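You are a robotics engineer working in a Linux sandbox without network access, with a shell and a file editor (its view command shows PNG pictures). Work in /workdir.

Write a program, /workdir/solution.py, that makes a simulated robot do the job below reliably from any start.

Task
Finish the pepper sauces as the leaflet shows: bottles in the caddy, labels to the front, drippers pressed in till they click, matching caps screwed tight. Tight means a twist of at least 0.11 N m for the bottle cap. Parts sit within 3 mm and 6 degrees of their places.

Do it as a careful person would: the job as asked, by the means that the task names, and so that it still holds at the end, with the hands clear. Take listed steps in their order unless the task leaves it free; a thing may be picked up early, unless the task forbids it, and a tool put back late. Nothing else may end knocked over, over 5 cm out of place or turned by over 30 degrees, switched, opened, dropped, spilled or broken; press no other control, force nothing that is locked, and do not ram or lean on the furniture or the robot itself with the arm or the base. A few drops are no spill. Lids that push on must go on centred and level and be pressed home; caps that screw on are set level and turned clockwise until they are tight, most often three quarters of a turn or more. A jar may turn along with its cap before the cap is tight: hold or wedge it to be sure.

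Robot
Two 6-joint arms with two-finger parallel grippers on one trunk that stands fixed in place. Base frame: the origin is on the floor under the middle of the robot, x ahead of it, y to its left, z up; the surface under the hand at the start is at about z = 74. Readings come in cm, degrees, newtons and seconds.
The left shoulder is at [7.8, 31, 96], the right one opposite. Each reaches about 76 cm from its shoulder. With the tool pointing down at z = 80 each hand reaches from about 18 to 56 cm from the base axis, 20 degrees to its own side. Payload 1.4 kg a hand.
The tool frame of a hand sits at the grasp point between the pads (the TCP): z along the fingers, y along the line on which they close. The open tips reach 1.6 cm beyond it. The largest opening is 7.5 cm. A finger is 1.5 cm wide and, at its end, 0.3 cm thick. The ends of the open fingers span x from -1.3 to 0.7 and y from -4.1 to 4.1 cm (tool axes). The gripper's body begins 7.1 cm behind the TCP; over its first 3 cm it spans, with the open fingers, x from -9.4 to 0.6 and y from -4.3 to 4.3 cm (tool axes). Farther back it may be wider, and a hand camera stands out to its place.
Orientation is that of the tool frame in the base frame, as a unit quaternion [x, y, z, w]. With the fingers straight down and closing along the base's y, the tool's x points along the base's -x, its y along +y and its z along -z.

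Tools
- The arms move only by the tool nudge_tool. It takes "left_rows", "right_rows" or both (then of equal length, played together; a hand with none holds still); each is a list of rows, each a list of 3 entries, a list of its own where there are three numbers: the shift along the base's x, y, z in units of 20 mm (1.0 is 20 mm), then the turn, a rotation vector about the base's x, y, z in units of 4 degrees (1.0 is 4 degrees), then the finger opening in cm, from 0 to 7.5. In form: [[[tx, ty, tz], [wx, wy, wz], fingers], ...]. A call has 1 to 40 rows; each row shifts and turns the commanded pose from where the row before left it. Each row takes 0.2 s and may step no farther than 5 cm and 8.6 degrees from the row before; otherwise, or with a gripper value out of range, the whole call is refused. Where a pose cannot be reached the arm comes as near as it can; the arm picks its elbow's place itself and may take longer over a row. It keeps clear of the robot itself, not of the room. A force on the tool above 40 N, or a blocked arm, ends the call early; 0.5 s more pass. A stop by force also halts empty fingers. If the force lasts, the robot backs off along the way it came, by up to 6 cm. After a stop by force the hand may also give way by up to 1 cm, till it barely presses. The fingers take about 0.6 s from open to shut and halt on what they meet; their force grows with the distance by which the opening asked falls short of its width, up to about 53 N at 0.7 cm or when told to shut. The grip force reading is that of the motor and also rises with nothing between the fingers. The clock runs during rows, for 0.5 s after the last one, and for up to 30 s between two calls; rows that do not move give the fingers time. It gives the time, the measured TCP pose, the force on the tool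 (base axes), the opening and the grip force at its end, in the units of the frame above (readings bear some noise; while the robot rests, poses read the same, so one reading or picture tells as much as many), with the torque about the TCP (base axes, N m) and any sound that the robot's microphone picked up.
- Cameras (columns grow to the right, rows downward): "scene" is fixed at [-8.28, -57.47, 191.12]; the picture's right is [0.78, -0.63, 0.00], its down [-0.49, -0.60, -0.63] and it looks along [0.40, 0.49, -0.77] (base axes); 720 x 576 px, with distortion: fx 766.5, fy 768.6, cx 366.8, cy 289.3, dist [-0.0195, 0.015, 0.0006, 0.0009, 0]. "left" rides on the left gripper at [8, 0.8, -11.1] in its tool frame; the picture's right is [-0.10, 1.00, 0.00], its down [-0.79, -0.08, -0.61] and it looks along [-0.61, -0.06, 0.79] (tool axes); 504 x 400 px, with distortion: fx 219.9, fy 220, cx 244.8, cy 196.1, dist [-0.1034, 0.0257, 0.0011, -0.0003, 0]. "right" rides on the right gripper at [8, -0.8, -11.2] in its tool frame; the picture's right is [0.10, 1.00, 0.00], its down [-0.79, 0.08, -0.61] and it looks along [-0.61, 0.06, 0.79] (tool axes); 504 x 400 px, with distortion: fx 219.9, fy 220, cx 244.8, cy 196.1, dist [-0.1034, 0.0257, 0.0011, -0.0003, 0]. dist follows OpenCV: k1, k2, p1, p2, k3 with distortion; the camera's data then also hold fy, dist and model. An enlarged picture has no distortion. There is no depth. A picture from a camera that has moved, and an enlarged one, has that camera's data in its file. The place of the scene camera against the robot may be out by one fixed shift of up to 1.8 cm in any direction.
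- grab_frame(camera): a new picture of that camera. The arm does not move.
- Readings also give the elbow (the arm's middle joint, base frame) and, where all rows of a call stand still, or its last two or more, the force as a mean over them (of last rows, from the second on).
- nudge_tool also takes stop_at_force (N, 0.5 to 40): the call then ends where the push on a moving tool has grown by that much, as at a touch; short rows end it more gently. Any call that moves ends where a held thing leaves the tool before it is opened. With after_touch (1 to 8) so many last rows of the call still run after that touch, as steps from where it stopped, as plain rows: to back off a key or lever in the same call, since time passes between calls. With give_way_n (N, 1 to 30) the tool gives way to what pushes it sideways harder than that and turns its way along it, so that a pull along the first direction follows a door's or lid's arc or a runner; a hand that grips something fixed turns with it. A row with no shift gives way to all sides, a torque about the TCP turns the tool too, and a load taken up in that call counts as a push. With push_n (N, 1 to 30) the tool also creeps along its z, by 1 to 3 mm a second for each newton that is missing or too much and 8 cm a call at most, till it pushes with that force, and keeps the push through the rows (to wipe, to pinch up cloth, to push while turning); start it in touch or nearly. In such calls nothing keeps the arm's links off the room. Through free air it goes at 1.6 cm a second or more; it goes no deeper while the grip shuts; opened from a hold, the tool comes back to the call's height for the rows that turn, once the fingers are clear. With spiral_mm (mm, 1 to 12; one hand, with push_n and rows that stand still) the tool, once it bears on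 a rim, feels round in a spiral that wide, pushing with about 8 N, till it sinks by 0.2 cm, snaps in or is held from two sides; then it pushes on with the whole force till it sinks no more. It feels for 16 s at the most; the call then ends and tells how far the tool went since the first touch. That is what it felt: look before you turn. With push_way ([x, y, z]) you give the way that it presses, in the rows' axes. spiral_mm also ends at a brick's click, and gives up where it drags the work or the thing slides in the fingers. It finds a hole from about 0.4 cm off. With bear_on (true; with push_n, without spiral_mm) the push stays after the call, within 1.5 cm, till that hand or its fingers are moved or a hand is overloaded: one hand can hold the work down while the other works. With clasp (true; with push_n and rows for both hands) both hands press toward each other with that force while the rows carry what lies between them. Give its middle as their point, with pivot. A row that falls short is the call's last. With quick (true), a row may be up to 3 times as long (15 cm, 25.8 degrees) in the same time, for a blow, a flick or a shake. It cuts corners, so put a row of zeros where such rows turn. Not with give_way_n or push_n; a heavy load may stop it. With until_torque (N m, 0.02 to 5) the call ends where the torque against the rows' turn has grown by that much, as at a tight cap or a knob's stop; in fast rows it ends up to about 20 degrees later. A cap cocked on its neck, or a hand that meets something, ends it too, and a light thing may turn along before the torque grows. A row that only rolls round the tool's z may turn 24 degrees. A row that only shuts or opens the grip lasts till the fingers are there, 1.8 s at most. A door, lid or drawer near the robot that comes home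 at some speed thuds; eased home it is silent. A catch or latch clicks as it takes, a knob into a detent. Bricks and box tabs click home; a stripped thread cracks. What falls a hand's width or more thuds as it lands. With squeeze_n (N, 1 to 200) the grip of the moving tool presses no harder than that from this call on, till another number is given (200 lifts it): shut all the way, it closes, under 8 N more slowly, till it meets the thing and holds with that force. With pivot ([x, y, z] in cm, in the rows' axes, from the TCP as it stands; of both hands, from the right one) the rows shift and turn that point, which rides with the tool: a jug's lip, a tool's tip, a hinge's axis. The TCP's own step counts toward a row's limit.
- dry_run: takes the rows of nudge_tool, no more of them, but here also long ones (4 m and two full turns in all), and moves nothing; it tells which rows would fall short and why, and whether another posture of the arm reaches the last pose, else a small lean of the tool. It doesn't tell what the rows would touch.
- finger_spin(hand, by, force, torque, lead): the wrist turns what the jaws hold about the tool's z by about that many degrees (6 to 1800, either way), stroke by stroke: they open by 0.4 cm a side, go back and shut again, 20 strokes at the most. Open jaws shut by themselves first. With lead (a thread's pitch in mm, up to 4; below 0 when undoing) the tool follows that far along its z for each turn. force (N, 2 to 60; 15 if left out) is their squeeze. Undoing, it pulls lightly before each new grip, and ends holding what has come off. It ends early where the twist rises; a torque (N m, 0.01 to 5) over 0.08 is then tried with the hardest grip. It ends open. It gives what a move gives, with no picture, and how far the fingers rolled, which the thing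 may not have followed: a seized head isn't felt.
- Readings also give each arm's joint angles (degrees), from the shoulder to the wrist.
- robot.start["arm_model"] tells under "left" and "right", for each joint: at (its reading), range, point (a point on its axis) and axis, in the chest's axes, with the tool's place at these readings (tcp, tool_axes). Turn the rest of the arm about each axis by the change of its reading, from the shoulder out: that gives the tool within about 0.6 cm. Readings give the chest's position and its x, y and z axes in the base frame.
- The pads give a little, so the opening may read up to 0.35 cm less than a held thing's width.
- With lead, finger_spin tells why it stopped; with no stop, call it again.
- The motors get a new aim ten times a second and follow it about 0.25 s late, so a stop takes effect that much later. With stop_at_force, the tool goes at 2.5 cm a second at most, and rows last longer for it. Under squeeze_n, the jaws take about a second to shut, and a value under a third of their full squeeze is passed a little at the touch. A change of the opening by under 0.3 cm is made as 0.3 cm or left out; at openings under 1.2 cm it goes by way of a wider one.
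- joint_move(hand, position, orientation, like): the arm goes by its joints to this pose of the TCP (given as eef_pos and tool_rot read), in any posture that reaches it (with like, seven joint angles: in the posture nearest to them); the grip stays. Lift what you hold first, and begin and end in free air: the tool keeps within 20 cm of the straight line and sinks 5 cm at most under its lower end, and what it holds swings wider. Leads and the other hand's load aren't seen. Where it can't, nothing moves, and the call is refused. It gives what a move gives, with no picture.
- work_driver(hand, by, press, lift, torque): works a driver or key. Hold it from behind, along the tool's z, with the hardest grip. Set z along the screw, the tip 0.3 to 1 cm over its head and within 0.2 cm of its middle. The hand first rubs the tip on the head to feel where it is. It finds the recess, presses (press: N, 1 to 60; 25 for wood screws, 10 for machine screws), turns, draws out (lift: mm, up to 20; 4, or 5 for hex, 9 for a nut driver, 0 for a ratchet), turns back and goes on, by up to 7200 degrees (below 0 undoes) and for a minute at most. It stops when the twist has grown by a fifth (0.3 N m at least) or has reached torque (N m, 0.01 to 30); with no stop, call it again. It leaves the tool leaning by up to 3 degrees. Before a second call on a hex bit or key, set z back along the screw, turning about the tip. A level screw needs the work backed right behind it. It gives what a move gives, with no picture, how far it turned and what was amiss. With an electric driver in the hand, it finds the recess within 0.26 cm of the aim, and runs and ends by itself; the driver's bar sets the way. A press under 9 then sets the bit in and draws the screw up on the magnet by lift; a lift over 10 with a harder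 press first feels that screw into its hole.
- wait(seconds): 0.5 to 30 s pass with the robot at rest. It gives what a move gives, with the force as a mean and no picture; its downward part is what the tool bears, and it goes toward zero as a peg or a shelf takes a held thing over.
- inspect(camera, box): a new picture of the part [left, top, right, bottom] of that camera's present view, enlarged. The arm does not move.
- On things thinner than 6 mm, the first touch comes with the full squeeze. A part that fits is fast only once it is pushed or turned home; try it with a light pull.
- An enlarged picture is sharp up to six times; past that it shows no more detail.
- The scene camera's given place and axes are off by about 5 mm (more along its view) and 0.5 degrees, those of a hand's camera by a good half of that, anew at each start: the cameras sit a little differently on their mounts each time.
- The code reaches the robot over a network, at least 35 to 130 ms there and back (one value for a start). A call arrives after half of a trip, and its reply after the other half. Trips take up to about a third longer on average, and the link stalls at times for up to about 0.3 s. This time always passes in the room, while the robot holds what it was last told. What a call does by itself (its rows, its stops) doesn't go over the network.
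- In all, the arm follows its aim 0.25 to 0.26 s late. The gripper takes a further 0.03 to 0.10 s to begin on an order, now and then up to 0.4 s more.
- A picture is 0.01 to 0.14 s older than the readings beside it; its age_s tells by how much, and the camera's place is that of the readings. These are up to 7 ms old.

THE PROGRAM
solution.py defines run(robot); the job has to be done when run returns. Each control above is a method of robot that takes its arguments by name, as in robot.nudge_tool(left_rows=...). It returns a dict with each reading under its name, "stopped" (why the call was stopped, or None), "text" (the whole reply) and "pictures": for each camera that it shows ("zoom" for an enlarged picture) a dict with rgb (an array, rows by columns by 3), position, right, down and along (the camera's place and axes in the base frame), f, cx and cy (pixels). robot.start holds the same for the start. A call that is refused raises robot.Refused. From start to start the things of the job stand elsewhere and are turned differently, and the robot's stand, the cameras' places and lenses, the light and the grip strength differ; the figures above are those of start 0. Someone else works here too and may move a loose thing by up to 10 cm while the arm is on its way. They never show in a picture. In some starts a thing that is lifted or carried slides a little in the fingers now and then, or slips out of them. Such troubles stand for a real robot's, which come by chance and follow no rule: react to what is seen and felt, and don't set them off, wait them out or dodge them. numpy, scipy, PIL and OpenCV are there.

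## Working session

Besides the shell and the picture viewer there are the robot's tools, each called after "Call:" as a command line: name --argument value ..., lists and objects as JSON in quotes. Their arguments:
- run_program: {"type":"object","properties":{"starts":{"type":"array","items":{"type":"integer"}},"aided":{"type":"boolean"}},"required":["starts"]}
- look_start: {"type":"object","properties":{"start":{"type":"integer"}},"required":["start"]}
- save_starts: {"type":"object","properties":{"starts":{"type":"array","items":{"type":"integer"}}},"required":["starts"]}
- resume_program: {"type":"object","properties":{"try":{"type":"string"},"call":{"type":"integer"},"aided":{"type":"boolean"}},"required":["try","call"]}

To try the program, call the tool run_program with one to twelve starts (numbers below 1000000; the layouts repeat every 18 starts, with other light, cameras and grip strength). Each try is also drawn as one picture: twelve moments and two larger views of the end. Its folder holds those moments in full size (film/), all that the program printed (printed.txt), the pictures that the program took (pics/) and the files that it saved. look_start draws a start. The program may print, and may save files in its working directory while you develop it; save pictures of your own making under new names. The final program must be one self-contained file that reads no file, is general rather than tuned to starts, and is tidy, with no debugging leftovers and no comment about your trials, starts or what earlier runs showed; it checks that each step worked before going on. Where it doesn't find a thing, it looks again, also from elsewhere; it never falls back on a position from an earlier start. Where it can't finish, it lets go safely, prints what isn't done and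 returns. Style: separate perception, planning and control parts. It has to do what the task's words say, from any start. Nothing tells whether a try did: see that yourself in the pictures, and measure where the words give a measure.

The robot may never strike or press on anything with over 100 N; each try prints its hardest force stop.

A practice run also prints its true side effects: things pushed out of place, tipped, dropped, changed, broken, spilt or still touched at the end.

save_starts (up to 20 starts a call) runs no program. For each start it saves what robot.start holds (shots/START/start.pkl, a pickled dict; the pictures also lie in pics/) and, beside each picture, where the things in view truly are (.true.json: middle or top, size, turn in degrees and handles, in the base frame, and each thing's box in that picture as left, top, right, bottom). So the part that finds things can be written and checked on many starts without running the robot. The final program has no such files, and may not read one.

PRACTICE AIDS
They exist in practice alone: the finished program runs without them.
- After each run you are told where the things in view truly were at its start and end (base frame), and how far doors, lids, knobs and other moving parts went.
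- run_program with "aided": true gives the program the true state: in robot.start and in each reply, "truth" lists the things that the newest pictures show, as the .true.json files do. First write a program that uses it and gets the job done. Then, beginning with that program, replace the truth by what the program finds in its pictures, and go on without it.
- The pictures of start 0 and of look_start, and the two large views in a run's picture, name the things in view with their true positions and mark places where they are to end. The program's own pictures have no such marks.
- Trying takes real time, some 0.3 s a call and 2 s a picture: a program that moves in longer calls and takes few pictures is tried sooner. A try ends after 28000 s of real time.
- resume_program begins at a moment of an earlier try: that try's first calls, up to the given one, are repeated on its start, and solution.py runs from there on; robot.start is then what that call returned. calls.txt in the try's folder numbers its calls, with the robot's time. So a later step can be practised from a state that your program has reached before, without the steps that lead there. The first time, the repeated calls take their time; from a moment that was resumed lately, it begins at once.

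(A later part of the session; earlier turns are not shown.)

```bash
cd /workdir/dev; cat src/c_tasks.py
```

```text
class Grip:
    """The ways to take a kind of thing: hand poses in its frame, by tilt and by heading.

    They bring the tool's point `pad` to the thing's `point`. `stops` are how far back along the
    fingers the hand halts to look on its way in.
    """

    def __init__(self, point, headings, tilts, ease, opening, squeeze, width, stops, pad=(0, 0, 0), rise=0.0):
        tilt, heading = np.meshgrid(np.array(tilts, float), np.array(headings, float), indexing="ij")
        place = np.multiply.outer(rise * np.sin(np.radians(tilt)), UP) + point
        self.poses = hand_pose(place, heading, tilt) @ pose(-np.array(pad, float))
        self.point, self.awkward = np.array(point, float), ((tilt - ease[0]) / ease[1]) ** 2
        self.opening, self.squeeze, self.width, self.stops = opening, squeeze, width, stops


SQUARE, ROUND = range(0, 360, 90), range(0, 360, 15)
GRIPS = {
    BOTTLE: Grip((0, 0, 6.8), SQUARE, (7, 15, 25, 35, 45), (15, 18), 6.6, 30, 3.97, (9, 4.5, 1.5)),
    CAP: Grip((0, 0, 2.3), ROUND, (0, 10, 20, 30, 40), (5, 22), 5.2, 25, 2.87, (7, 3.5, 0)),
    DRIPPER: Grip((0, 0, 0.55), ROUND, (0, 6, 12, 18, 24, 30), (0, 12), 3.6, 30, 1.85, (6, 2.5, 0.6, 0), (0.05, 0, 1.2), 0.58),
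}


def righting_grip(lie):
    """The ways to take a fallen part. The best lean the hand far over, so that it can swing the part up."""
    usual, headings, tilts = GRIPS[lie.kind], (0, 180) if lie.period else ROUND[::2], np.arange(-40, 46, 5)
    point, pad, wanted, ease = {BOTTLE: (usual.point, 0.5, 25, 10), CAP: (CAP.middle, 0.6, 40, 9),
                                DRIPPER: (FLANGE / 2 * UP, 1.2, min(lie.lean, 90) - 50, 5)}[lie.kind]
    grip = Grip(apply(lie.tipping, point), headings, tilts, (0, 45), usual.opening, usual.squeeze, usual.width, usual.stops, (0.05, 0, pad))
    ready = np.outer(tilts, [-1, 1]) if lie.period else np.abs(tilts)[:, None]
    grip.awkward = grip.awkward + np.minimum(np.maximum(wanted - ready, 0) / ease, 3.5) ** 2
    return grip


GRIPS.update({lie: righting_grip(lie) for lies in LIES.values() for lie in lies[1:]})
WALL_GRIPS = [Grip((side * POCKET_PITCH / 2, 0, 3.7), (90, 270), (10, 20, 28, 36), (20, 25), 5.5, 25, 3.36, (9, 5, 2.5), (-0.3, 0, 0))
              for side in (-1, 1)]

# How far above its seat a thing begins to go in, and how far above that it halts for a picture.
ENTRY = {BOTTLE: CADDY_TOP - POCKET_FLOOR, DRIPPER: PLUG, CAP: BOTTLE_TOP + FLANGE - CAP_LOOSE}
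HOVERS = {BOTTLE: (2.3, 1.6, 1.0, 0.6), DRIPPER: (2.5, 1.8, 0.9, 0.45), CAP: (2.6, 1.9, 1.15, 0.5)}
SIGHTED = {BOTTLE: 27, DRIPPER: 15, CAP: 24}    # at a greater tilt of the hand, the camera judges the entry badly
RIGHTING = {BOTTLE: 12, DRIPPER: 12, CAP: 24}   # a part that is set down leaning by up to this much settles by itself
SIGHTS = np.array([(0, 0, 15), (0, 0, 24), (3, 12, 20), (3, -12, 20), (3, 20, 24), (3, -20, 24)], float)

# Two fingertips against a side of the caddy, too low to tip it, steer it along a gentle arc. A push is given
# by the way that the fingers face, the slant of the motion from that, and the turn for each cm.
PUSHES = np.vstack([grid((90, 270), range(-24, 25, 8), np.arange(-3.5, 4, 0.5)), grid((0, 180), (-8, 0, 8), [0])])
ARCS = np.stack([np.linalg.matrix_power(pose(about_z(PUSHES[:, 0] + PUSHES[:, 1])[..., 0], about_z(PUSHES[:, 2])), length)
                 for length in range(24)], 1)
STANDOFF = pose([-2, 0, -6])    # from where the fingers come in to push


def least(costs):
    """The index of the least of the costs, or None if they are all infinite."""
    return np.unravel_index(np.argmin(costs), costs.shape) if np.isfinite(costs).any() else None


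def screened(point, eyes, others, margin):
    """For each of some places of a camera, how many of the other things come within a margin of its line to a point."""
    lines = np.linspace(point, eyes, 30).reshape(30, -1, 3)
    return np.sum([(shape.depth(apply(inv(frame), lines)) > -margin).any(0) for shape, frame in others]
                  + [np.zeros(lines.shape[1])], 0).reshape(eyes.shape[:-1])


def landing(thing, lie, short):
    """The hand's pose in the frame of a lie into which it sets its load down, with its tilt `short` of what that takes."""
    own = thing.local @ thing.shape.tipping
    lean = np.degrees(np.arctan2(-own[0, 2], -own[2, 2]))
    side = min((1, -1), key=lambda side: abs(wrap(lean - side * lie.lean)))
    tilt = wrap(lean - side * lie.lean)
    hand = hand_pose(np.zeros(3), 0, tilt - np.clip(tilt, -short, short))
    level = apply(hand @ thing.local, thing.shape.corners)[:, 2].min() - lie.bottom[2]
    yaw = 90 - 90 * side if lie.lean else yaw_of(hand @ own)
    return inv(upright(apply(hand @ thing.local, thing.shape.middle), yaw, level)) @ hand


class Planner:
    """Chooses grasps, places and points of view."""

    def __init__(self, scene, space, arms):
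        self.scene, self.space, self.arms = scene, space, arms
        self.failed = []        # grasps that did not come off

    def vantage(self, arm, thing, faces=False, tried=()):
        """The cost and the hand pose of a good view of a thing, or of those of its faces that are still in doubt."""
        middle = apply(thing.pose, thing.shape.middle)
        twist, tilt, sight = grid(range(-120, 121, 30), (0, 15, 30, 45), range(len(SIGHTS))).T
        sights = SIGHTS[sight.astype(int)] * (1.2 if thing.shape.radius > 7 else 1)
        tools = hand_pose(middle, arm.kinematics.radial(middle) + twist, tilt) @ pose(-sights)
        eyes = place_of(tools @ arm.mount)
        cost = norm(sights, axis=1) / 10 + np.abs(twist) / 120 + np.abs(tilt - 15) / 30
        cost += 3 * screened(middle, eyes, [(TRUNK, pose()), *self.scene.around(thing, thing.pose)[len(self.scene.riders(thing)):]], 1.5)
        for eye in tried:
            cost += 4 * (norm(eyes - eye, axis=1) < 7)
        for side in np.flatnonzero(faces & (thing.faces > -0.5)):
            facing = (eyes - middle) @ self.scene.face_points(thing, side)[1] / norm(eyes - middle, axis=1)
            cost -= 6 * np.clip((facing - 0.2) / 0.15, 0, 1)
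        cost += self.space.cost(arm, tools, OPEN, arm.load)
        cost += 5 * (tools[:, 2, 3] < TABLE + 14)
        return cost.min(), tools[cost.argmin()]

    def remoteness(self, thing):
        return min(arm.kinematics.distance(place_of(thing.pose)) for arm in self.arms)

    def approach_cost(self, arm, thing, grip, tools):
        """What it costs to bring the open fingers in to each of some grasps."""
        stops = np.stack([tools @ pose([0, 0, -back]) for back in {0, *grip.stops}])
        costs = self.space.cost(arm, stops, grip.opening, ignore=(thing, thing.carrier))
        again = sum(4 * (apart(tools, tool) < 2) * (norm(turn_of(tools @ inv(tool)), axis=-1) < 20) for tool in self.failed)
        return costs.max(0) + costs.mean(0) + again

    def pick_cost(self, arm, thing, grip):
        tools = thing.pose @ grip.poses
        lifted = self.space.cost(arm, shifted(tools, 2 * UP), grip.opening, ignore=(thing, thing.carrier))
        return self.approach_cost(arm, thing, grip, tools) + lifted + grip.awkward

    def place_cost(self, arm, thing, tools, holder=None):
        height = ENTRY[thing.shape.kind] + HOVERS[thing.shape.kind][0] + 0.3
        stops = np.stack([tools, shifted(tools, height * UP), tools @ pose([0, 0, -3])])
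        return self.space.cost(arm, stops, GRIPS[thing.shape].width + 1.4, ignore=(thing, holder)).sum(0)

    def seat_cost(self, arm, thing, holder, seat, hold):
        """What it costs to set a thing in its seat with the hand at `hold` on it. The camera should look down on the seat,
        past its neighbours."""
        tools, entry = holder.pose @ seat @ hold, ENTRY[thing.shape.kind] * UP
        neighbours = [(other.shape, other.pose) for other in self.scene.riders(self.scene.caddy) if other is not holder]
        hidden = screened(place_of(holder.pose @ seat).reshape(-1, 3)[0] + entry, place_of(tools @ arm.mount) + entry, neighbours, 0.5)
        flat = np.maximum(tilt_of(tools) - SIGHTED[thing.shape.kind], 0) / 5
        return self.place_cost(arm, thing, tools, holder) + flat ** 2 + 4 * hidden

    def onward_cost(self, arm, thing, holder, seat):
        """For each grasp of the upright thing, what it costs to set it in its seat, if that is known."""
        if seat is None:
            return np.zeros((1, 1))
        cost = self.seat_cost(arm, thing, holder, seat, GRIPS[thing.shape.kind].poses)
        return cost if thing.shape.kind.period else cost.min(1, keepdims=True)

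    def detour_cost(self, thing, holder, seat):
        """What it costs to get a thing to its seat by way of a stopover."""
        return 7 + min(self.onward_cost(arm, thing, holder, seat).min() for arm in self.arms)

    def grasp(self, thing, holder, seat):
        """The arm and the grasp that take a thing to its seat, or else to a stopover, with their cost."""
        grip, choices, seat = GRIPS[thing.shape], [], None if thing.shape.lean else seat
        detour = self.detour_cost(thing, holder, seat)
        for arm in self.arms:
            cost = self.pick_cost(arm, thing, grip) + np.minimum(self.onward_cost(arm, thing, holder, seat), detour)
            if least(cost) is not None:
                choices.append((cost.min(), arm, grip.poses[least(cost)]))
        return min(choices, key=lambda choice: choice[0], default=None)

    def seating(self, arm, holder, seat, patience):
        """The seat of a held thing, turned to suit the arm if the thing is round; None if a stopover would be better by
        more than `patience`."""
        thing = arm.load
        if seat is None or thing.shape.lean:
            return None
        seats = seat @ spun(np.array([0] if thing.shape.period else ROUND))
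        cost = self.seat_cost(arm, thing, holder, seats, inv(thing.local))
        if not cost.min() < self.detour_cost(thing, holder, seat) + patience:
            return None
        return seats[np.argmin(cost + np.abs(arm.kinematics.twist(holder.pose @ seats @ inv(thing.local))) / 90)]

    def free_spots(self, arm, shape, near, count):
        """Poses on open table within the stretch that the parts take up, the nearest first."""
        low, high = self.space.taken.min(0), self.space.taken.max(0)
        spots = upright(grid(np.arange(self.scene.near_edge + 5, high[0], 3), np.arange(low[1], high[1], 3)))
        reach = np.min([arm.kinematics.distance(place_of(spots)) for arm in self.arms], 0)
        awkward = apart(spots, near) / 10 + np.maximum(np.abs(reach - 34) - 6, 0) + 2 * np.maximum(7 - self.scene.gap(shape, spots), 0)
        awkward += np.maximum(arm.kinematics.distance(place_of(spots)) - 44, 0)
        return spots[np.argsort(awkward)[:count]]

    def stopover(self, arm, holder=None, seat=None):
        """How to set a held thing down, as nearly upright as the hand can turn it: so that it can be taken anew, or so that more
        of its sides show. Gives its lie, its pose, and how far the hand's tilt falls short."""
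        thing, kind = arm.load, arm.load.shape.kind
        spots = self.free_spots(arm, thing.shape, thing.pose if seat is None else holder.pose @ seat, 14)
        for lie in LIES[kind]:
            frames = lie.resting(place_of(spots)[:, None], np.arange(0, 360, 20))
            shorts, costs = np.linspace(0, RIGHTING[kind], 5), []
            for share, short in enumerate(shorts):
                costs.append(self.place_cost(arm, thing, frames @ landing(thing, lie, short)) + share ** 2 / 2)
                if np.min(costs) < share + 1 and not thing.shape.lean:
                    break
            cost = np.min(costs, 0) + np.arange(len(spots))[:, None] / 10
            if least(cost) is not None:
                cost += self.sequel_cost(arm, thing, lie, frames, holder, seat)
                return lie, frames[least(cost)], shorts[np.argmin(costs, 0)[least(cost)]]
        self.space.widen()
        raise Trouble(f"there is no place to set the {thing.name} down")

    def sequel_cost(self, arm, thing, lie, frames, holder, seat):
        """For each of some poses in which a thing may be set down, what it costs to go on from there."""
        grip, costs = GRIPS[lie], [np.full(frames.shape[:-2], 40.0)]
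        if lie is BOTTLE and thing.front is None:
            away = [yaw_of(frames) + side * lie.period - 90 - arm.kinematics.radial(place_of(frames))
                    for side in np.flatnonzero(thing.faces > -0.5)]
            return 4 * np.clip(np.cos(np.radians(away)), -0.2, 0.4).sum(0)
        for other in self.arms:
            ahead = grip.awkward + self.onward_cost(other, thing, holder, None if lie.lean else seat)
            for index in np.argsort(ahead.ravel())[:3]:
                costs.append(ahead.ravel()[index] + self.approach_cost(other, thing, grip, frames @ grip.poses.reshape(-1, 4, 4)[index]))
        return np.min(costs, 0)

    def strain(self, frames):
        """How far the pockets of a caddy at each of some poses lie beyond the easy reach of the arms:
        of the nearer one, of the one on the drippers' side, and of the other."""
        pockets = apply(frames, grid([-POCKET_PITCH, 0, POCKET_PITCH], [0], [0]))
        main, other = (arm.kinematics.distance(pockets)
                       for arm in sorted(self.arms, key=lambda arm: arm.kinematics.distance(place_of(self.scene.rest.pose))))
        beyond = np.stack([(np.minimum(main, other) - 42) / 4, (main - 45) / 4, (other - 52) / 6, (28 - main) / 3])
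        return (np.maximum(beyond, 0) ** 2).sum(0).max(-1)

    def caddy_spots(self):
        """Poses to which the caddy can slide, to be worked on with ease, and from which it can be pushed back; the best first."""
        scene, caddy = self.scene, self.scene.caddy
        moves = grid(np.arange(-21, 7, 1.5), np.arange(-18, 19, 1.5), range(-70, 71, 10))
        spots = shifted(caddy.pose @ spun(moves[:, 2]), moves * [1, 1, 0])
        astray = misfit(spots, caddy.pose) > 0.65
        cost = self.strain(spots) + np.abs(moves) @ [0.06, 0.06, 0.03] + 1.5 * moves.any(1) + 2 * astray
        cost += 0.5 * np.maximum(5 - scene.gap(CADDY, spots, [caddy]), 0)
        cost += 10 * moves.any(1) * np.maximum(scene.near_edge + 1.5 - apply(spots, CADDY.foot)[..., 0].min(1), 0)
        parts = [thing for thing in scene.things if thing is not scene.rest]
        for index in np.argsort(cost):
            if self.is_clear(glide(caddy.pose, spots[index], np.linspace(0, 1, 16)), [caddy]):
                if not astray[index] or self.shove(shifted(spots[index], [-1.5, 0, 0]), caddy.pose, 0.45, parts):
                    yield spots[index]

    def is_clear(self, path, ignore):
        gaps = self.scene.gap(CADDY, path, ignore)
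        return gaps.min() > min(2.0, gaps[0] - 0.3)

    def escort_cost(self, arm, tools, opening, path, ignore):
        """For each of some hand poses on the caddy, what it costs to come in to it, go along a path with the caddy and leave."""
        along = path[np.linspace(0, len(path) - 1, 4).astype(int), None] @ tools.reshape(-1, 4, 4)
        stops = np.stack([*along, *(along[[0, -1]] @ STANDOFF)])
        return self.space.cost(arm, stops, opening, ignore=ignore).sum(0).reshape(tools.shape[:-2])

    def slide_grip(self, target):
        """The arm, the grip and the grasp with which to slide the empty caddy to a pose; or None."""
        caddy, choices = self.scene.caddy, []
        for arm, grip in itertools.product(self.arms, WALL_GRIPS):
            cost = grip.awkward + self.approach_cost(arm, caddy, grip, caddy.pose @ grip.poses)
            cost = cost + self.escort_cost(arm, grip.poses, grip.opening, glide(caddy.pose, target, np.linspace(0, 1, 4)), [caddy])
            if least(cost) is not None:
                choices.append((cost.min(), arm, grip, grip.poses[least(cost)]))
        return min(choices, key=lambda choice: choice[0])[1:] if choices else None

    def shove(self, start, goal, tolerance, ignore):
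        """The push that takes the caddy from one pose to within a misfit of another: the arm, its opening,
        the hand's pose on the caddy, and the caddy's motion; or None."""
        left = misfit(start @ ARCS, goal)
        cost = np.where(left < tolerance, left + apart(start @ ARCS, goal) / 10 + np.abs(PUSHES[:, 1:2]) / 150, np.inf)
        for way in np.argsort(cost.min(1))[:min(np.isfinite(cost).any(1).sum(), 12)]:
            side, motion = PUSHES[way, 0], ARCS[way, :max(cost[way].argmin(), 1) + 1]
            depth, opening = (CADDY.foot[:, 1].max(), 7.0) if side % 180 else (CADDY.foot[:, 0].max(), 5.0)
            feet = apply(start @ motion, CADDY.foot)[..., 0].min(1)
            if self.is_clear(start @ motion, ignore) and feet.min() > min(self.scene.near_edge + 1, feet[0] - 0.2):
                tools = spun(side) @ hand_pose([-depth, 0, 2.3], 0, np.array([41, 46, 51])) @ pose([0.35, 0, -FINGERTIP])
                costs = np.array([self.escort_cost(arm, tools, opening, start @ motion, ignore) for arm in self.arms])
                if least(costs) is not None:
                    return self.arms[least(costs)[0]], opening, tools[least(costs)[1]], motion
        return None

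    def stroke(self, cap):
        """The arm, its tilt, and the headings along an easy clockwise stroke on a cap; or None."""
        point, choices = apply(cap.pose, GRIPS[CAP].point), []
        for arm, tilt in itertools.product(self.arms, (0, 10, 20, 30)):
            headings = arm.kinematics.radial(point) + np.arange(96, -97, -12)
            tools = hand_pose(point, headings, tilt)
            stops = np.stack([tools, shifted(tools, UP / 2), hand_pose(point, headings, tilt + 15) @ pose([0, 0, -6])])
            cost = self.space.cost(arm, stops, GRIPS[CAP].opening, ignore=(cap.carrier, *self.scene.riders(cap.carrier)))
            for first, last in itertools.combinations(range(len(headings)), 2):
                if 4 <= last - first <= 11:
                    effort = cost[:2, first:last + 1].max() + cost[2, (first + last) // 2] / 2 + 30 / (last - first) + tilt / 10
                    choices.append((effort + abs(first + last - 16) / 20 + arm.kinematics.distance(point) / 20,
                                    arm, tilt, np.arange(headings[first], headings[last] - 1, -4)))
        best = min(choices, key=lambda choice: choice[0])
        return best[1:] if np.isfinite(best[0]) else None
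```

```bash
cd /workdir/dev; cat src/d_control.py
```

```text
# ======================================================================================
# Control: moving the soft arms, and their cameras
# ======================================================================================

FRICTION = np.array([0.4, 1.0, 0.85, 0.62, 0.5, 0.52])  # degrees that an aim leads before a joint follows
SLIP = np.array([0.15, 0.25, 0.3, 0.2, 0.18, 0.2])      # how unevenly it follows then
STIFFNESS = np.array([80, 80, 80, 10, 10, 10])          # N m for each radian that a joint yields


class Arm:
    """One arm. Its readings are off by a lean and a shift that it learns from what its camera sees."""

    def __init__(self, robot, side):
        start = robot.start
        self.robot, self.side = robot, side
        chest = pose(start["chest position"], np.array(start["chest axes"]).T)
        self.kinematics = Kinematics(start["arm_model"][side], chest)
        self.joints, self.lead = self.kinematics.rest, np.zeros(6)
        self.error, self.doubt = np.zeros(6), np.diag([2.5, 2.5, 3.0, 1.0, 1.0, 0.8]) ** 2
        self.opening, self.load, self.snapped = OPEN, None, False
        self.outward = 1 if side == "left" else -1
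        self.parking = hand_pose([27, 30 * self.outward, 102], 0, 6)
        self.take(start)
        picture = start["pictures"][side]
        self.given_mount = self.mount = inv(self.kinematics.tool) @ camera_pose(picture)
        self.lens = picture["f"], np.array([picture["cx"], picture["cy"]]), np.array(picture["rgb"].shape[1::-1])
        self.wood = wood_colour(View(picture, camera_pose(picture)))
        self.calibrated = False

    # ---- readings ----

    def take(self, reply):
        side = self.side
        self.width, self.stopped = reply[side + "_grip_width"], reply["stopped"]
        self.listen(reply)
        self.read = pose(reply[side + "_eef_pos"], Rotation.from_quat(reply[side + "_tool_rot"]).as_matrix())
        rounded = np.array(reply[side + "_joint angles"])[JOINTS]
        joints = self.kinematics.inverse(self.read, rounded)
        joints = rounded if np.isnan(joints).any() else joints
        self.lead, self.joints = self.lead - (joints - self.joints), joints
        self.force = np.array(reply[side + "_force"])
        self.twist = reply[side + "_torque"][2]     # N m against a turn that is clockwise from above

    def listen(self, reply):
        heard = [line for line in reply["text"].splitlines() if "heard" in line]
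        self.snapped |= any("snap" in line or "click" in line for line in heard)

    def lean_terms(self, tool):
        """The tool's turn for each of the errors: about the arm's radius, across it, and in roll."""
        radial = about_z(self.kinematics.radial(apply(tool, [-4.5, 0, -16])))
        return np.concatenate([radial[..., :2], tool[..., :3, 2:3]], -1)

    def corrected(self, tool, sign=1):
        lean = turn(sign * self.lean_terms(tool) @ self.error[:3])
        return pose(place_of(tool) + sign * self.error[3:], lean @ tool[..., :3, :3])

    @property
    def pose(self):
        return self.corrected(self.read)

    @property
    def lean_doubt(self):
        return np.sqrt(np.diag(self.doubt)[:2].max())

    @property
    def holding(self):
        return self.load is not None and self.width > GRIPS[self.load.shape].width - 0.7

    def solve(self, target, slack=0.002):
        return self.kinematics.inverse(self.corrected(target, -1), slack=slack)

    def balls(self, joints):
        """The tool's pose, and balls (x, y, z, radius) that cover the camera, the wrist and the forearm."""
        tool, _, points = self.kinematics.forward(joints)
        tool = self.corrected(tool)
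        forearm = np.moveaxis(np.linspace(points[..., 2, :], points[..., 3, :], 5), 0, -2)
        middles = np.concatenate([apply(tool, [[8.7, 0, -12], [3, 0, -12], [-4.4, 0, -12]]), points[..., 4:5, :], forearm], -2)
        radii = np.broadcast_to([3.2, 2, 5, 5.3, 5, 5, 5, 5, 5], middles.shape[:-1])
        return tool, np.concatenate([middles, radii[..., None]], -1)

    def learn(self, fit, place, doubt):
        """Refine the errors from a thing that truly stands upright at `place`, give or take `doubt` sideways.
        Gives its pose anew."""
        in_hand = inv(self.pose) @ fit.frame
        terms, lever = self.lean_terms(self.read), place_of(fit.frame - self.pose)
        rows = np.block([[terms[:2], np.zeros((2, 3))], [np.radians(np.cross(terms.T, lever)).T, np.eye(3)]])
        seen = np.r_[np.degrees(np.cross(fit.frame[:3, 2], UP))[:2], place - place_of(fit.frame)]
        noise = np.diag((np.r_[0.4, 0.4, doubt, doubt, 0.15] + 2 * fit.spread[[3, 4, 0, 1, 2]]) ** 2)
        self.doubt = self.doubt + np.diag([0.3, 0.3, 0.05, 0.15, 0.15, 0.12]) ** 2
        gain = self.doubt @ rows.T @ inv(rows @ self.doubt @ rows.T + noise)
        self.error, self.doubt = self.error + gain @ seen, self.doubt - gain @ rows @ self.doubt
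        return self.pose @ in_hand

    # ---- pictures ----

    def view(self, points=None, border=1.0):
        """A picture enlarged round the points, with the hand's own parts marked as blind."""
        f, centre, size = self.lens
        low, high = np.zeros(2), size * [1.0, 0.8]
        if points is not None:
            local = apply(inv(self.pose @ self.mount), points)
            depth = np.maximum(local[:, 2:], 3.0)
            pixels, pad = f * local[:, :2] / depth + centre, f * border / depth
            half = np.maximum(((pixels + pad).max(0) - (pixels - pad).min(0)) / 2, 30)
            middle = ((pixels + pad).max(0) + (pixels - pad).min(0)) / 2
            half = np.minimum(half, size / 2)
            middle = np.clip(middle, half, size - half)
            low, high = middle - half, middle + half
        reply = self.robot.inspect(camera=self.side, box=np.r_[low, high].tolist())
        picture = reply["pictures"]["zoom"]
        self.listen(reply)
        view = View(picture, self.pose @ self.mount, self.wood)
        grow = 2 * int(view.f * (0.004 if self.calibrated else 0.025) + 2) + 1
        view.blind = cv2.dilate(view.silhouette(hand_shape(round(self.width, 1)), self.pose), np.ones((grow, grow), np.uint8))
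        return view

    def calibrate(self):
        """Find where the camera truly sits on the hand, from the tips of the open fingers."""
        in_hand = [[0.52, sign * (self.width / 2 + 0.13), FINGERTIP] for sign in (-1, 1)]
        view = self.view(apply(self.pose, in_hand), 1.5)
        tips = apply(self.pose, in_hand)
        rays = fingertip_rays(view, tips)
        if rays is not None:
            across = [np.eye(3) - np.outer(ray, ray) / (ray @ ray) for ray in rays]
            eye = np.linalg.solve(sum(across), sum(a @ tip for a, tip in zip(across, tips)))
            miss = norm(across[0] @ (eye - tips[0]))
            place = apply(inv(self.pose), eye)
            if miss < 0.08 and norm(place - self.given_mount[:3, 3]) < 1.2:
                self.mount, self.calibrated = pose(place, self.mount[:3, :3]), True
        return self.calibrated

    # ---- moves ----

    def send(self, aims, sense=None, still=3, **options):
        """Lead the joints through the aims, one row each. `sense` tells which way the joints then
        run through free air: what they lag beyond their friction is sag, and is made up for from then on."""
        start = self.joints
        poses = self.kinematics.forward(np.array([start + self.lead, *aims]))[0]
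        rows = []
        for a, b in zip(poses, poses[1:]):
            shift, spin = b[:3, 3] - a[:3, 3], turn_of(b @ inv(a))
            parts = int(max(norm(shift) / 4.9, norm(spin) / 8.5)) + 1
            rows += [[(shift / parts / 2).tolist(), (spin / parts / 4).tolist(), self.opening]] * parts
        rows += [[[0, 0, 0], [0, 0, 0], self.opening]] * still
        if aims:
            self.lead = aims[-1] - start
        for first in range(0, len(rows), 40):
            self.take(self.robot.nudge_tool(**{self.side + "_rows": rows[first:first + 40]}, **options))
            if self.stopped:
                self.lead = np.zeros(6)
                if "stop_at_force" not in options or "left the tool" in self.stopped:
                    raise Trouble(f"the {self.side} arm was stopped: {self.stopped}")
                return False
        if sense is not None:
            moved = (sense != 0) & (np.abs(self.joints - start) > 0.3)
            self.lead = np.clip(self.lead + 0.6 * moved * (sense * FRICTION - self.lead), -1.7 * FRICTION, 1.7 * FRICTION)
        return True

    def follow(self, path, free=True, **options):
        """Go through joint positions, each aim leading by the friction that its joint has to overcome."""
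        aims, last, sense, run = [], self.joints, np.clip(self.lead / FRICTION, -0.6, 0.6), np.zeros(6)
        for joints in path:
            step = np.where(np.abs(joints - last) > SLIP, joints - last, 0)
            run = np.where(step * run < 0, step, run + step)
            sense, last = np.where(step != 0, np.sign(step), sense), last + step
            aims.append(last + sense * FRICTION)
        aims[-1] = aims[-1] + (path[-1] - last) * (run != 0)
        return self.send(aims, np.sign(run) * (np.abs(run) > 0.8) if free else None, **options)

    def run(self, tools, **options):
        path = self.solve(tools, 0.8)
        if np.isnan(path).any():
            raise Trouble(f"a pose is out of the {self.side} arm's reach")
        return self.follow(path, **options)

    def within_reach(self, tools):
        """Joints for the poses along a way, as far as the arm can follow it."""
        path = self.solve(tools, 0.5)
        return path[~np.isnan(path.cumsum(0)[:, 0])]

    def lift(self, height):
        self.follow([self.joints, *self.within_reach(self.kinematics.straight(self.pose, shifted(self.pose, height * UP), 1.0))])

    def line(self, target, step=2.5, **options):
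        """Go straight to a pose, with gentle ends."""
        return self.run(self.kinematics.straight(self.pose, target, step), **options)

    def miss(self, target, point):
        """How far a point riding on the tool, and the tool's turn, are from their target."""
        return np.r_[apply(target, point) - apply(self.pose, point), turn_of(target @ inv(self.pose))]

    def jacobian(self, point):
        jacobian = self.kinematics.forward(self.joints)[1]
        jacobian[:3] += np.radians(np.cross(jacobian[3:].T, self.pose[:3, :3] @ point)).T
        return jacobian

    def jog(self, step, free=True, **options):
        """Move some joints a little; the others are eased, so that no jolt shakes them loose."""
        sense = np.sign(step)
        urge = np.maximum(FRICTION + np.abs(step), np.minimum(self.lead * sense, 1.7 * FRICTION) + np.maximum(np.abs(step), 0.2))
        aim = self.joints + np.where(step == 0, np.clip(self.lead, -0.3 * FRICTION, 0.3 * FRICTION), sense * urge)
        count = int(np.abs(step).max() / 0.6) + 1
        first = aim - step * (1 - 1 / count)
        aims = [first + (aim - first) * k / max(count - 1, 1) for k in range(count)]
        return self.send(aims, sense if free else None, **options)

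    def trim(self, target, point, weights, free):
        """One fine step, by as few joints as will do, for each of them sticks and slips."""
        jacobian, wanted = weights @ self.jacobian(point), weights @ self.miss(target, point)
        choices = []
        for used in itertools.product((False, True), repeat=6):
            step, used = np.zeros(6), np.array(used)
            step[used] = np.linalg.lstsq(jacobian[:, used], wanted, rcond=None)[0]
            if used.any():
                choices.append((norm(jacobian @ step - wanted) ** 2 + norm(jacobian * SLIP * used) ** 2, step))
        self.jog(min(choices, key=lambda choice: choice[0])[1], free)

    def settle(self, target, point=(0, 0, 0), across=0.08, height=0.25, tries=8, free=True, way=-UP):
        """Trim till the readings put the point within `height` of its level, and within `across` of the line that
        runs through its target along `way`. Tells whether they do."""
        weights = np.diag([1, 1, across / height, 0.045, 0.045, 0.045])
        weights[:2, 2] = way[:2]
        for left in range(tries, -1, -1):
            miss = self.miss(target, point)
            if norm((weights @ miss)[:2]) < across and abs(miss[2]) < height and norm(miss[3:]) < 2.0:
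                return True
            if left == 0 or norm(miss[:3]) > 3 or norm(miss[3:]) > 12:
                break
            self.trim(target, point, weights, free)
        return False

    def reach(self, target, point=(0, 0, 0), **tolerances):
        """Go slowly to a pose that is near, and settle there."""
        miss = self.miss(target, point)
        if (norm(miss[:3]) > 0.6 or norm(miss[3:]) > 4) and not self.line(target, 1.0, stop_at_force=25):
            raise Trouble(f"the {self.side} hand has met something")
        return self.settle(target, point, **tolerances)

    def arc(self, point):
        """Where a point riding on the tool goes for each cm that the shoulder alone lowers it."""
        way = self.jacobian(point)[:3, SHOULDER]
        return way / -way[2]

    def dip(self, depth, point):
        """The step of the shoulder that lowers a point. With the other joints at rest, its path is a sure one."""
        return np.eye(6)[SHOULDER] * -depth / self.jacobian(point)[2, SHOULDER]

    def sink(self, depth, point):
        """Lower gently by the shoulder, till that depth is made good or something holds the tool up."""
        goal = self.pose[2, 3] - depth
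        self.jog(self.dip(min(depth, 0.6), point), free=False)
        for _ in range(9):
            before = self.pose[2, 3]
            if before > goal + 0.1:
                self.send([self.joints + self.lead + self.dip(min(0.55, before - goal + 0.1), point)])
            if self.pose[2, 3] <= goal + 0.1 or (before - self.pose[2, 3] < 0.15 and self.force[2] > 6.5) or self.force[2] > 12:
                break

    def give(self, force, point):
        """How far the joints yield while a point riding on the tool exerts a force."""
        return np.degrees(np.degrees(force @ self.jacobian(point)[:3]) / 100 / STIFFNESS)

    def press(self, point):
        """Press straight down, harder and harder, till something clicks. Each joint is led by just what it yields,
        so that the hand neither tips nor strays."""
        start = self.joints
        for force in range(6, 31, 3):
            if not self.snapped and self.force[2] < 32:
                self.send([start + self.give(-force * UP, point)], still=2)
        return self.snapped

    def push(self, tools):
        """Push something light along with the fingertips, a step at a time. Each aim makes up for what the joints
        yielded before, so that the tips keep their height."""
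        way = place_of(tools[1] - tools[0])
        lead = self.give(5 * way / norm(way) + UP, FINGERTIP * UP)
        for joints in self.within_reach(tools):
            if not self.send([joints + lead], still=2, stop_at_force=20) or norm(self.force) > 20:
                raise Trouble(f"the {self.side} hand cannot push any farther")
            lead += 0.6 * (joints - self.joints)

    def sweep(self, tools, idle=None, limit=np.inf):
        """Turn the hand through poses a few at a time, and one by one while it meets resistance, till the twist is
        `limit` beyond the idle readings. Gives the poses at which it halted, and the twists there."""
        steps, twists = [0], [0.0]
        while steps[-1] < len(tools) - 1 and twists[-1] < limit:
            step = min(steps[-1] + (1 if twists[-1] > limit / 3 else 3), len(tools) - 1)
            self.run(tools[steps[-1] + 1:step + 1], free=False)
            steps.append(step)
            twists.append(self.twist - (0 if idle is None else idle[step]))
        return steps[1:], twists[1:]

    def relax(self):
        """Take the aim back to where the arm is, so that it does not lunge when the fingers let go."""
        self.send([self.joints])

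    def grip(self, opening, squeeze=None):
        self.opening = float(opening)
        self.send([], still=4, **({} if squeeze is None else {"squeeze_n": squeeze}))
        return self.width
```

```bash
cd /workdir/dev; cat src/e_looking.py
```

```text
STANDS = (((27, 30, 102), 0, 6), ((30, 14, 102), 0, 18), ((30, 30, 102), 0, 28), ((36, 20, 104), -25, 25),
          ((26, 8, 102), 30, 15), ((32, 32, 104), 20, 20))      # for the left hand: place, heading and tilt


class Crew:
    """Both arms with their cameras. One arm works at a time, while the other is parked."""

    def __init__(self, robot):
        self.arms = [Arm(robot, "left"), Arm(robot, "right")]
        self.scene = Scene()
        self.space = Space(self.scene, self.arms)
        self.planner = Planner(self.scene, self.space, self.arms)

    # ---- getting about ----

    def park(self, arm):
        if norm(place_of(arm.pose - arm.parking)) > 3:
            self.travel(arm, arm.parking)

    def travel(self, arm, target):
        path = self.space.way(arm, target)
        if path is None:
            raise Trouble(f"the {arm.side} arm has no clear way")
        arm.follow(path)

    def move(self, arm, target):
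        self.park(self.arms[arm is self.arms[0]])
        self.travel(arm, target)

    # ---- measuring ----

    def measure(self, arm, thing, reaches, guess=None, yaws=(-20, 0, 20)):
        """Fit a loose thing round where it is believed to be, reaching farther while the fit is poor.
        Tells whether it is there."""
        scene, guess, found = self.scene, thing.pose if guess is None else guess, []
        for rider in scene.things:
            if rider.seated and rider.base is thing:
                rider.local = rider.seat

        def examine(frame, reach):
            view = arm.view(apply(frame, thing.shape.corners), reach + 1)
            if thing.astray and reach > 2:
                return scene.identify(view, thing, frame, reach, arm.lean_doubt), view
            return scene.examine(view, thing, frame, reach, yaws if thing.shape.period and reach > 2 else (0,), arm.lean_doubt), view

        expected = thing.shape
        for reach in reaches:
            thing.shape = expected
            fit, view = examine(guess, reach)
            if reach > 2 and fit.score > 0.45 and not (reach < 5 and fit.sure):
                fit, view = examine(fit.frame, 0.6)
            found.append((fit, view, thing.shape))
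            if fit.sure:
                break
        fit, view, thing.shape = max(found, key=lambda one: one[0].merit() - 0.01 * apart(one[0].frame, guess))
        if not scene.bears_out(view, thing, fit, not thing.known or apart(fit.frame, guess) > 5, np.sqrt(arm.doubt[5, 5])):
            thing.shape = expected
            return False
        stayed = thing.known and not thing.astray and apart(fit.frame, thing.pose) < 3.5
        if thing.shape.kind is BOTTLE and not (stayed and abs(wrap(yaw_of(fit.frame) - yaw_of(thing.pose))) < 25):
            thing.faces[:] = 0
        place = place_of(thing.shape.resting(place_of(thing.pose if stayed else fit.frame)))
        thing.put(levelled(arm.learn(fit, place, thing.doubt if stayed else 99), thing.shape.middle))
        thing.doubt, thing.sought = 0.3 + 0.03 * norm(place - arm.pose[:3, 3]) + np.sqrt(arm.doubt[3, 3]), 0
        view.frame = arm.pose @ arm.mount
        if thing.shape in (BOTTLE, CADDY):
            scene.read_faces(view, thing)
        return True

    def close_up(self, arm, thing, view=None):
        """Refine the pose of a thing that is held, or close before the hand. Tells whether it is there."""
        view = view or arm.view(apply(thing.pose, thing.shape.corners), 1)
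        fit = self.scene.track_held(view, thing, arm.pose) if thing.carrier is arm else self.scene.track_standing(view, thing)
        if fit.share < 0.45 or (thing.seated and apart(fit.frame, thing.carrier.pose @ thing.seat) > (1.6 if fit.share > 0.8 else 0.9)):
            return False
        thing.put(fit.frame, thing.carrier)
        return True

    # ---- searching ----

    def scan(self, arm, before=None):
        """Look for the missing things in a wide view from where the hand is."""
        view = arm.view()
        for thing in self.scene.missing():
            view.frame = arm.pose @ arm.mount
            period = thing.shape.period
            for seed in seeds(view, thing, [other for other in self.scene.things if other.known]):
                if before is not None:
                    seed = seed @ spun(yaw_of(before) - period / 2)
                if self.measure(arm, thing, [5 if period < 180 else 8], seed, range(0, period, 15)):
                    break

    def search(self, before=None):
        """Look from one stand after another till nothing is missing."""
        scene = self.scene
        for stands in (STANDS[:3], STANDS[3:]):
            for arm in self.arms:
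                for place, heading, tilt in stands:
                    if scene.missing():
                        self.move(arm, hand_pose(np.multiply(place, [1, arm.outward, 1]), heading * arm.outward, tilt))
                        self.calibrate(arm)
                        self.scan(arm, before)
        missing = scene.missing()
        for thing in missing:
            thing.sought += 1
        if missing:
            raise Trouble("not found: " + ", ".join(thing.name for thing in missing))
        self.space.fence()

    def calibrate(self, arm):
        if not arm.calibrated and arm.width > 7:
            arm.calibrate()

    def look(self, arm, thing, radius=0.6):
        """Measure a loose thing. If it is not where it was, the step has to start over."""
        before = thing.pose
        if not self.measure(arm, thing, [reach for reach in (0.6, 3, 11) if reach >= radius]):
            raise Moved(thing)
        if apart(before, thing.pose) > 4.5:
            self.space.fence()
            raise Trouble(f"the {thing.name} has been moved")

    def find_again(self, thing):
        before, faces = thing.pose, thing.faces.copy()
        thing.forget()
        self.scan(min(self.arms, key=lambda arm: apart(arm.pose, before)), before)
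        self.search(before)
        if thing is self.scene.caddy:
            thing.faces = faces

    def visit(self, thing, faces=False, tried=()):
        """Look at a thing from a good point of view; gives the arm that did."""
        views = [(*self.planner.vantage(arm, thing, faces, tried), arm) for arm in self.arms]
        cost, tool, arm = min(views, key=lambda view: view[0] + apart(view[2].pose, thing.pose) / 20)
        if not np.isfinite(cost):
            raise Trouble(f"no view of the {thing.name}")
        if arm.load is None:
            arm.opening = OPEN
        self.move(arm, tool)
        self.calibrate(arm)
        self.look(arm, thing.base, 3)
        return arm

    def read_front(self, thing):
        """Look at a bottle or at the caddy from further sides, to make out which is its front. Tells whether that is clear."""
        tried = []
        while thing.front is None and len(tried) < 4:
            arm = self.visit(thing, True, tried)
            tried.append(place_of(arm.pose @ arm.mount))
        if thing.front is None and (thing.faces.max() < -0.5 or thing.faces.max() > 0.5):
            thing.faces[:] = 0
        return thing.front is not None

    def survey(self):
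        """Find all the parts and the table's near edge."""
        scene = self.scene
        for arm in self.arms:
            self.travel(arm, arm.parking)
        for arm in self.arms:
            self.calibrate(arm)
        self.search()
        for thing in (*scene.bottles.values(), scene.rest, *scene.caps.values(), scene.caddy):
            arm = self.visit(thing)
        nearest = min(apply(thing.pose, thing.shape.foot)[:, 0].min() for thing in scene.loose())
        self.move(arm, hand_pose([30, 10 * arm.outward, 102], 0, 10))
        scene.near_edge = table_edge(arm.view(), nearest - 1)
        self.space.taken = self.space.occupied()
        self.space.fence()
        if not self.read_front(scene.caddy):
            raise Trouble("the front of the caddy cannot be made out")
```

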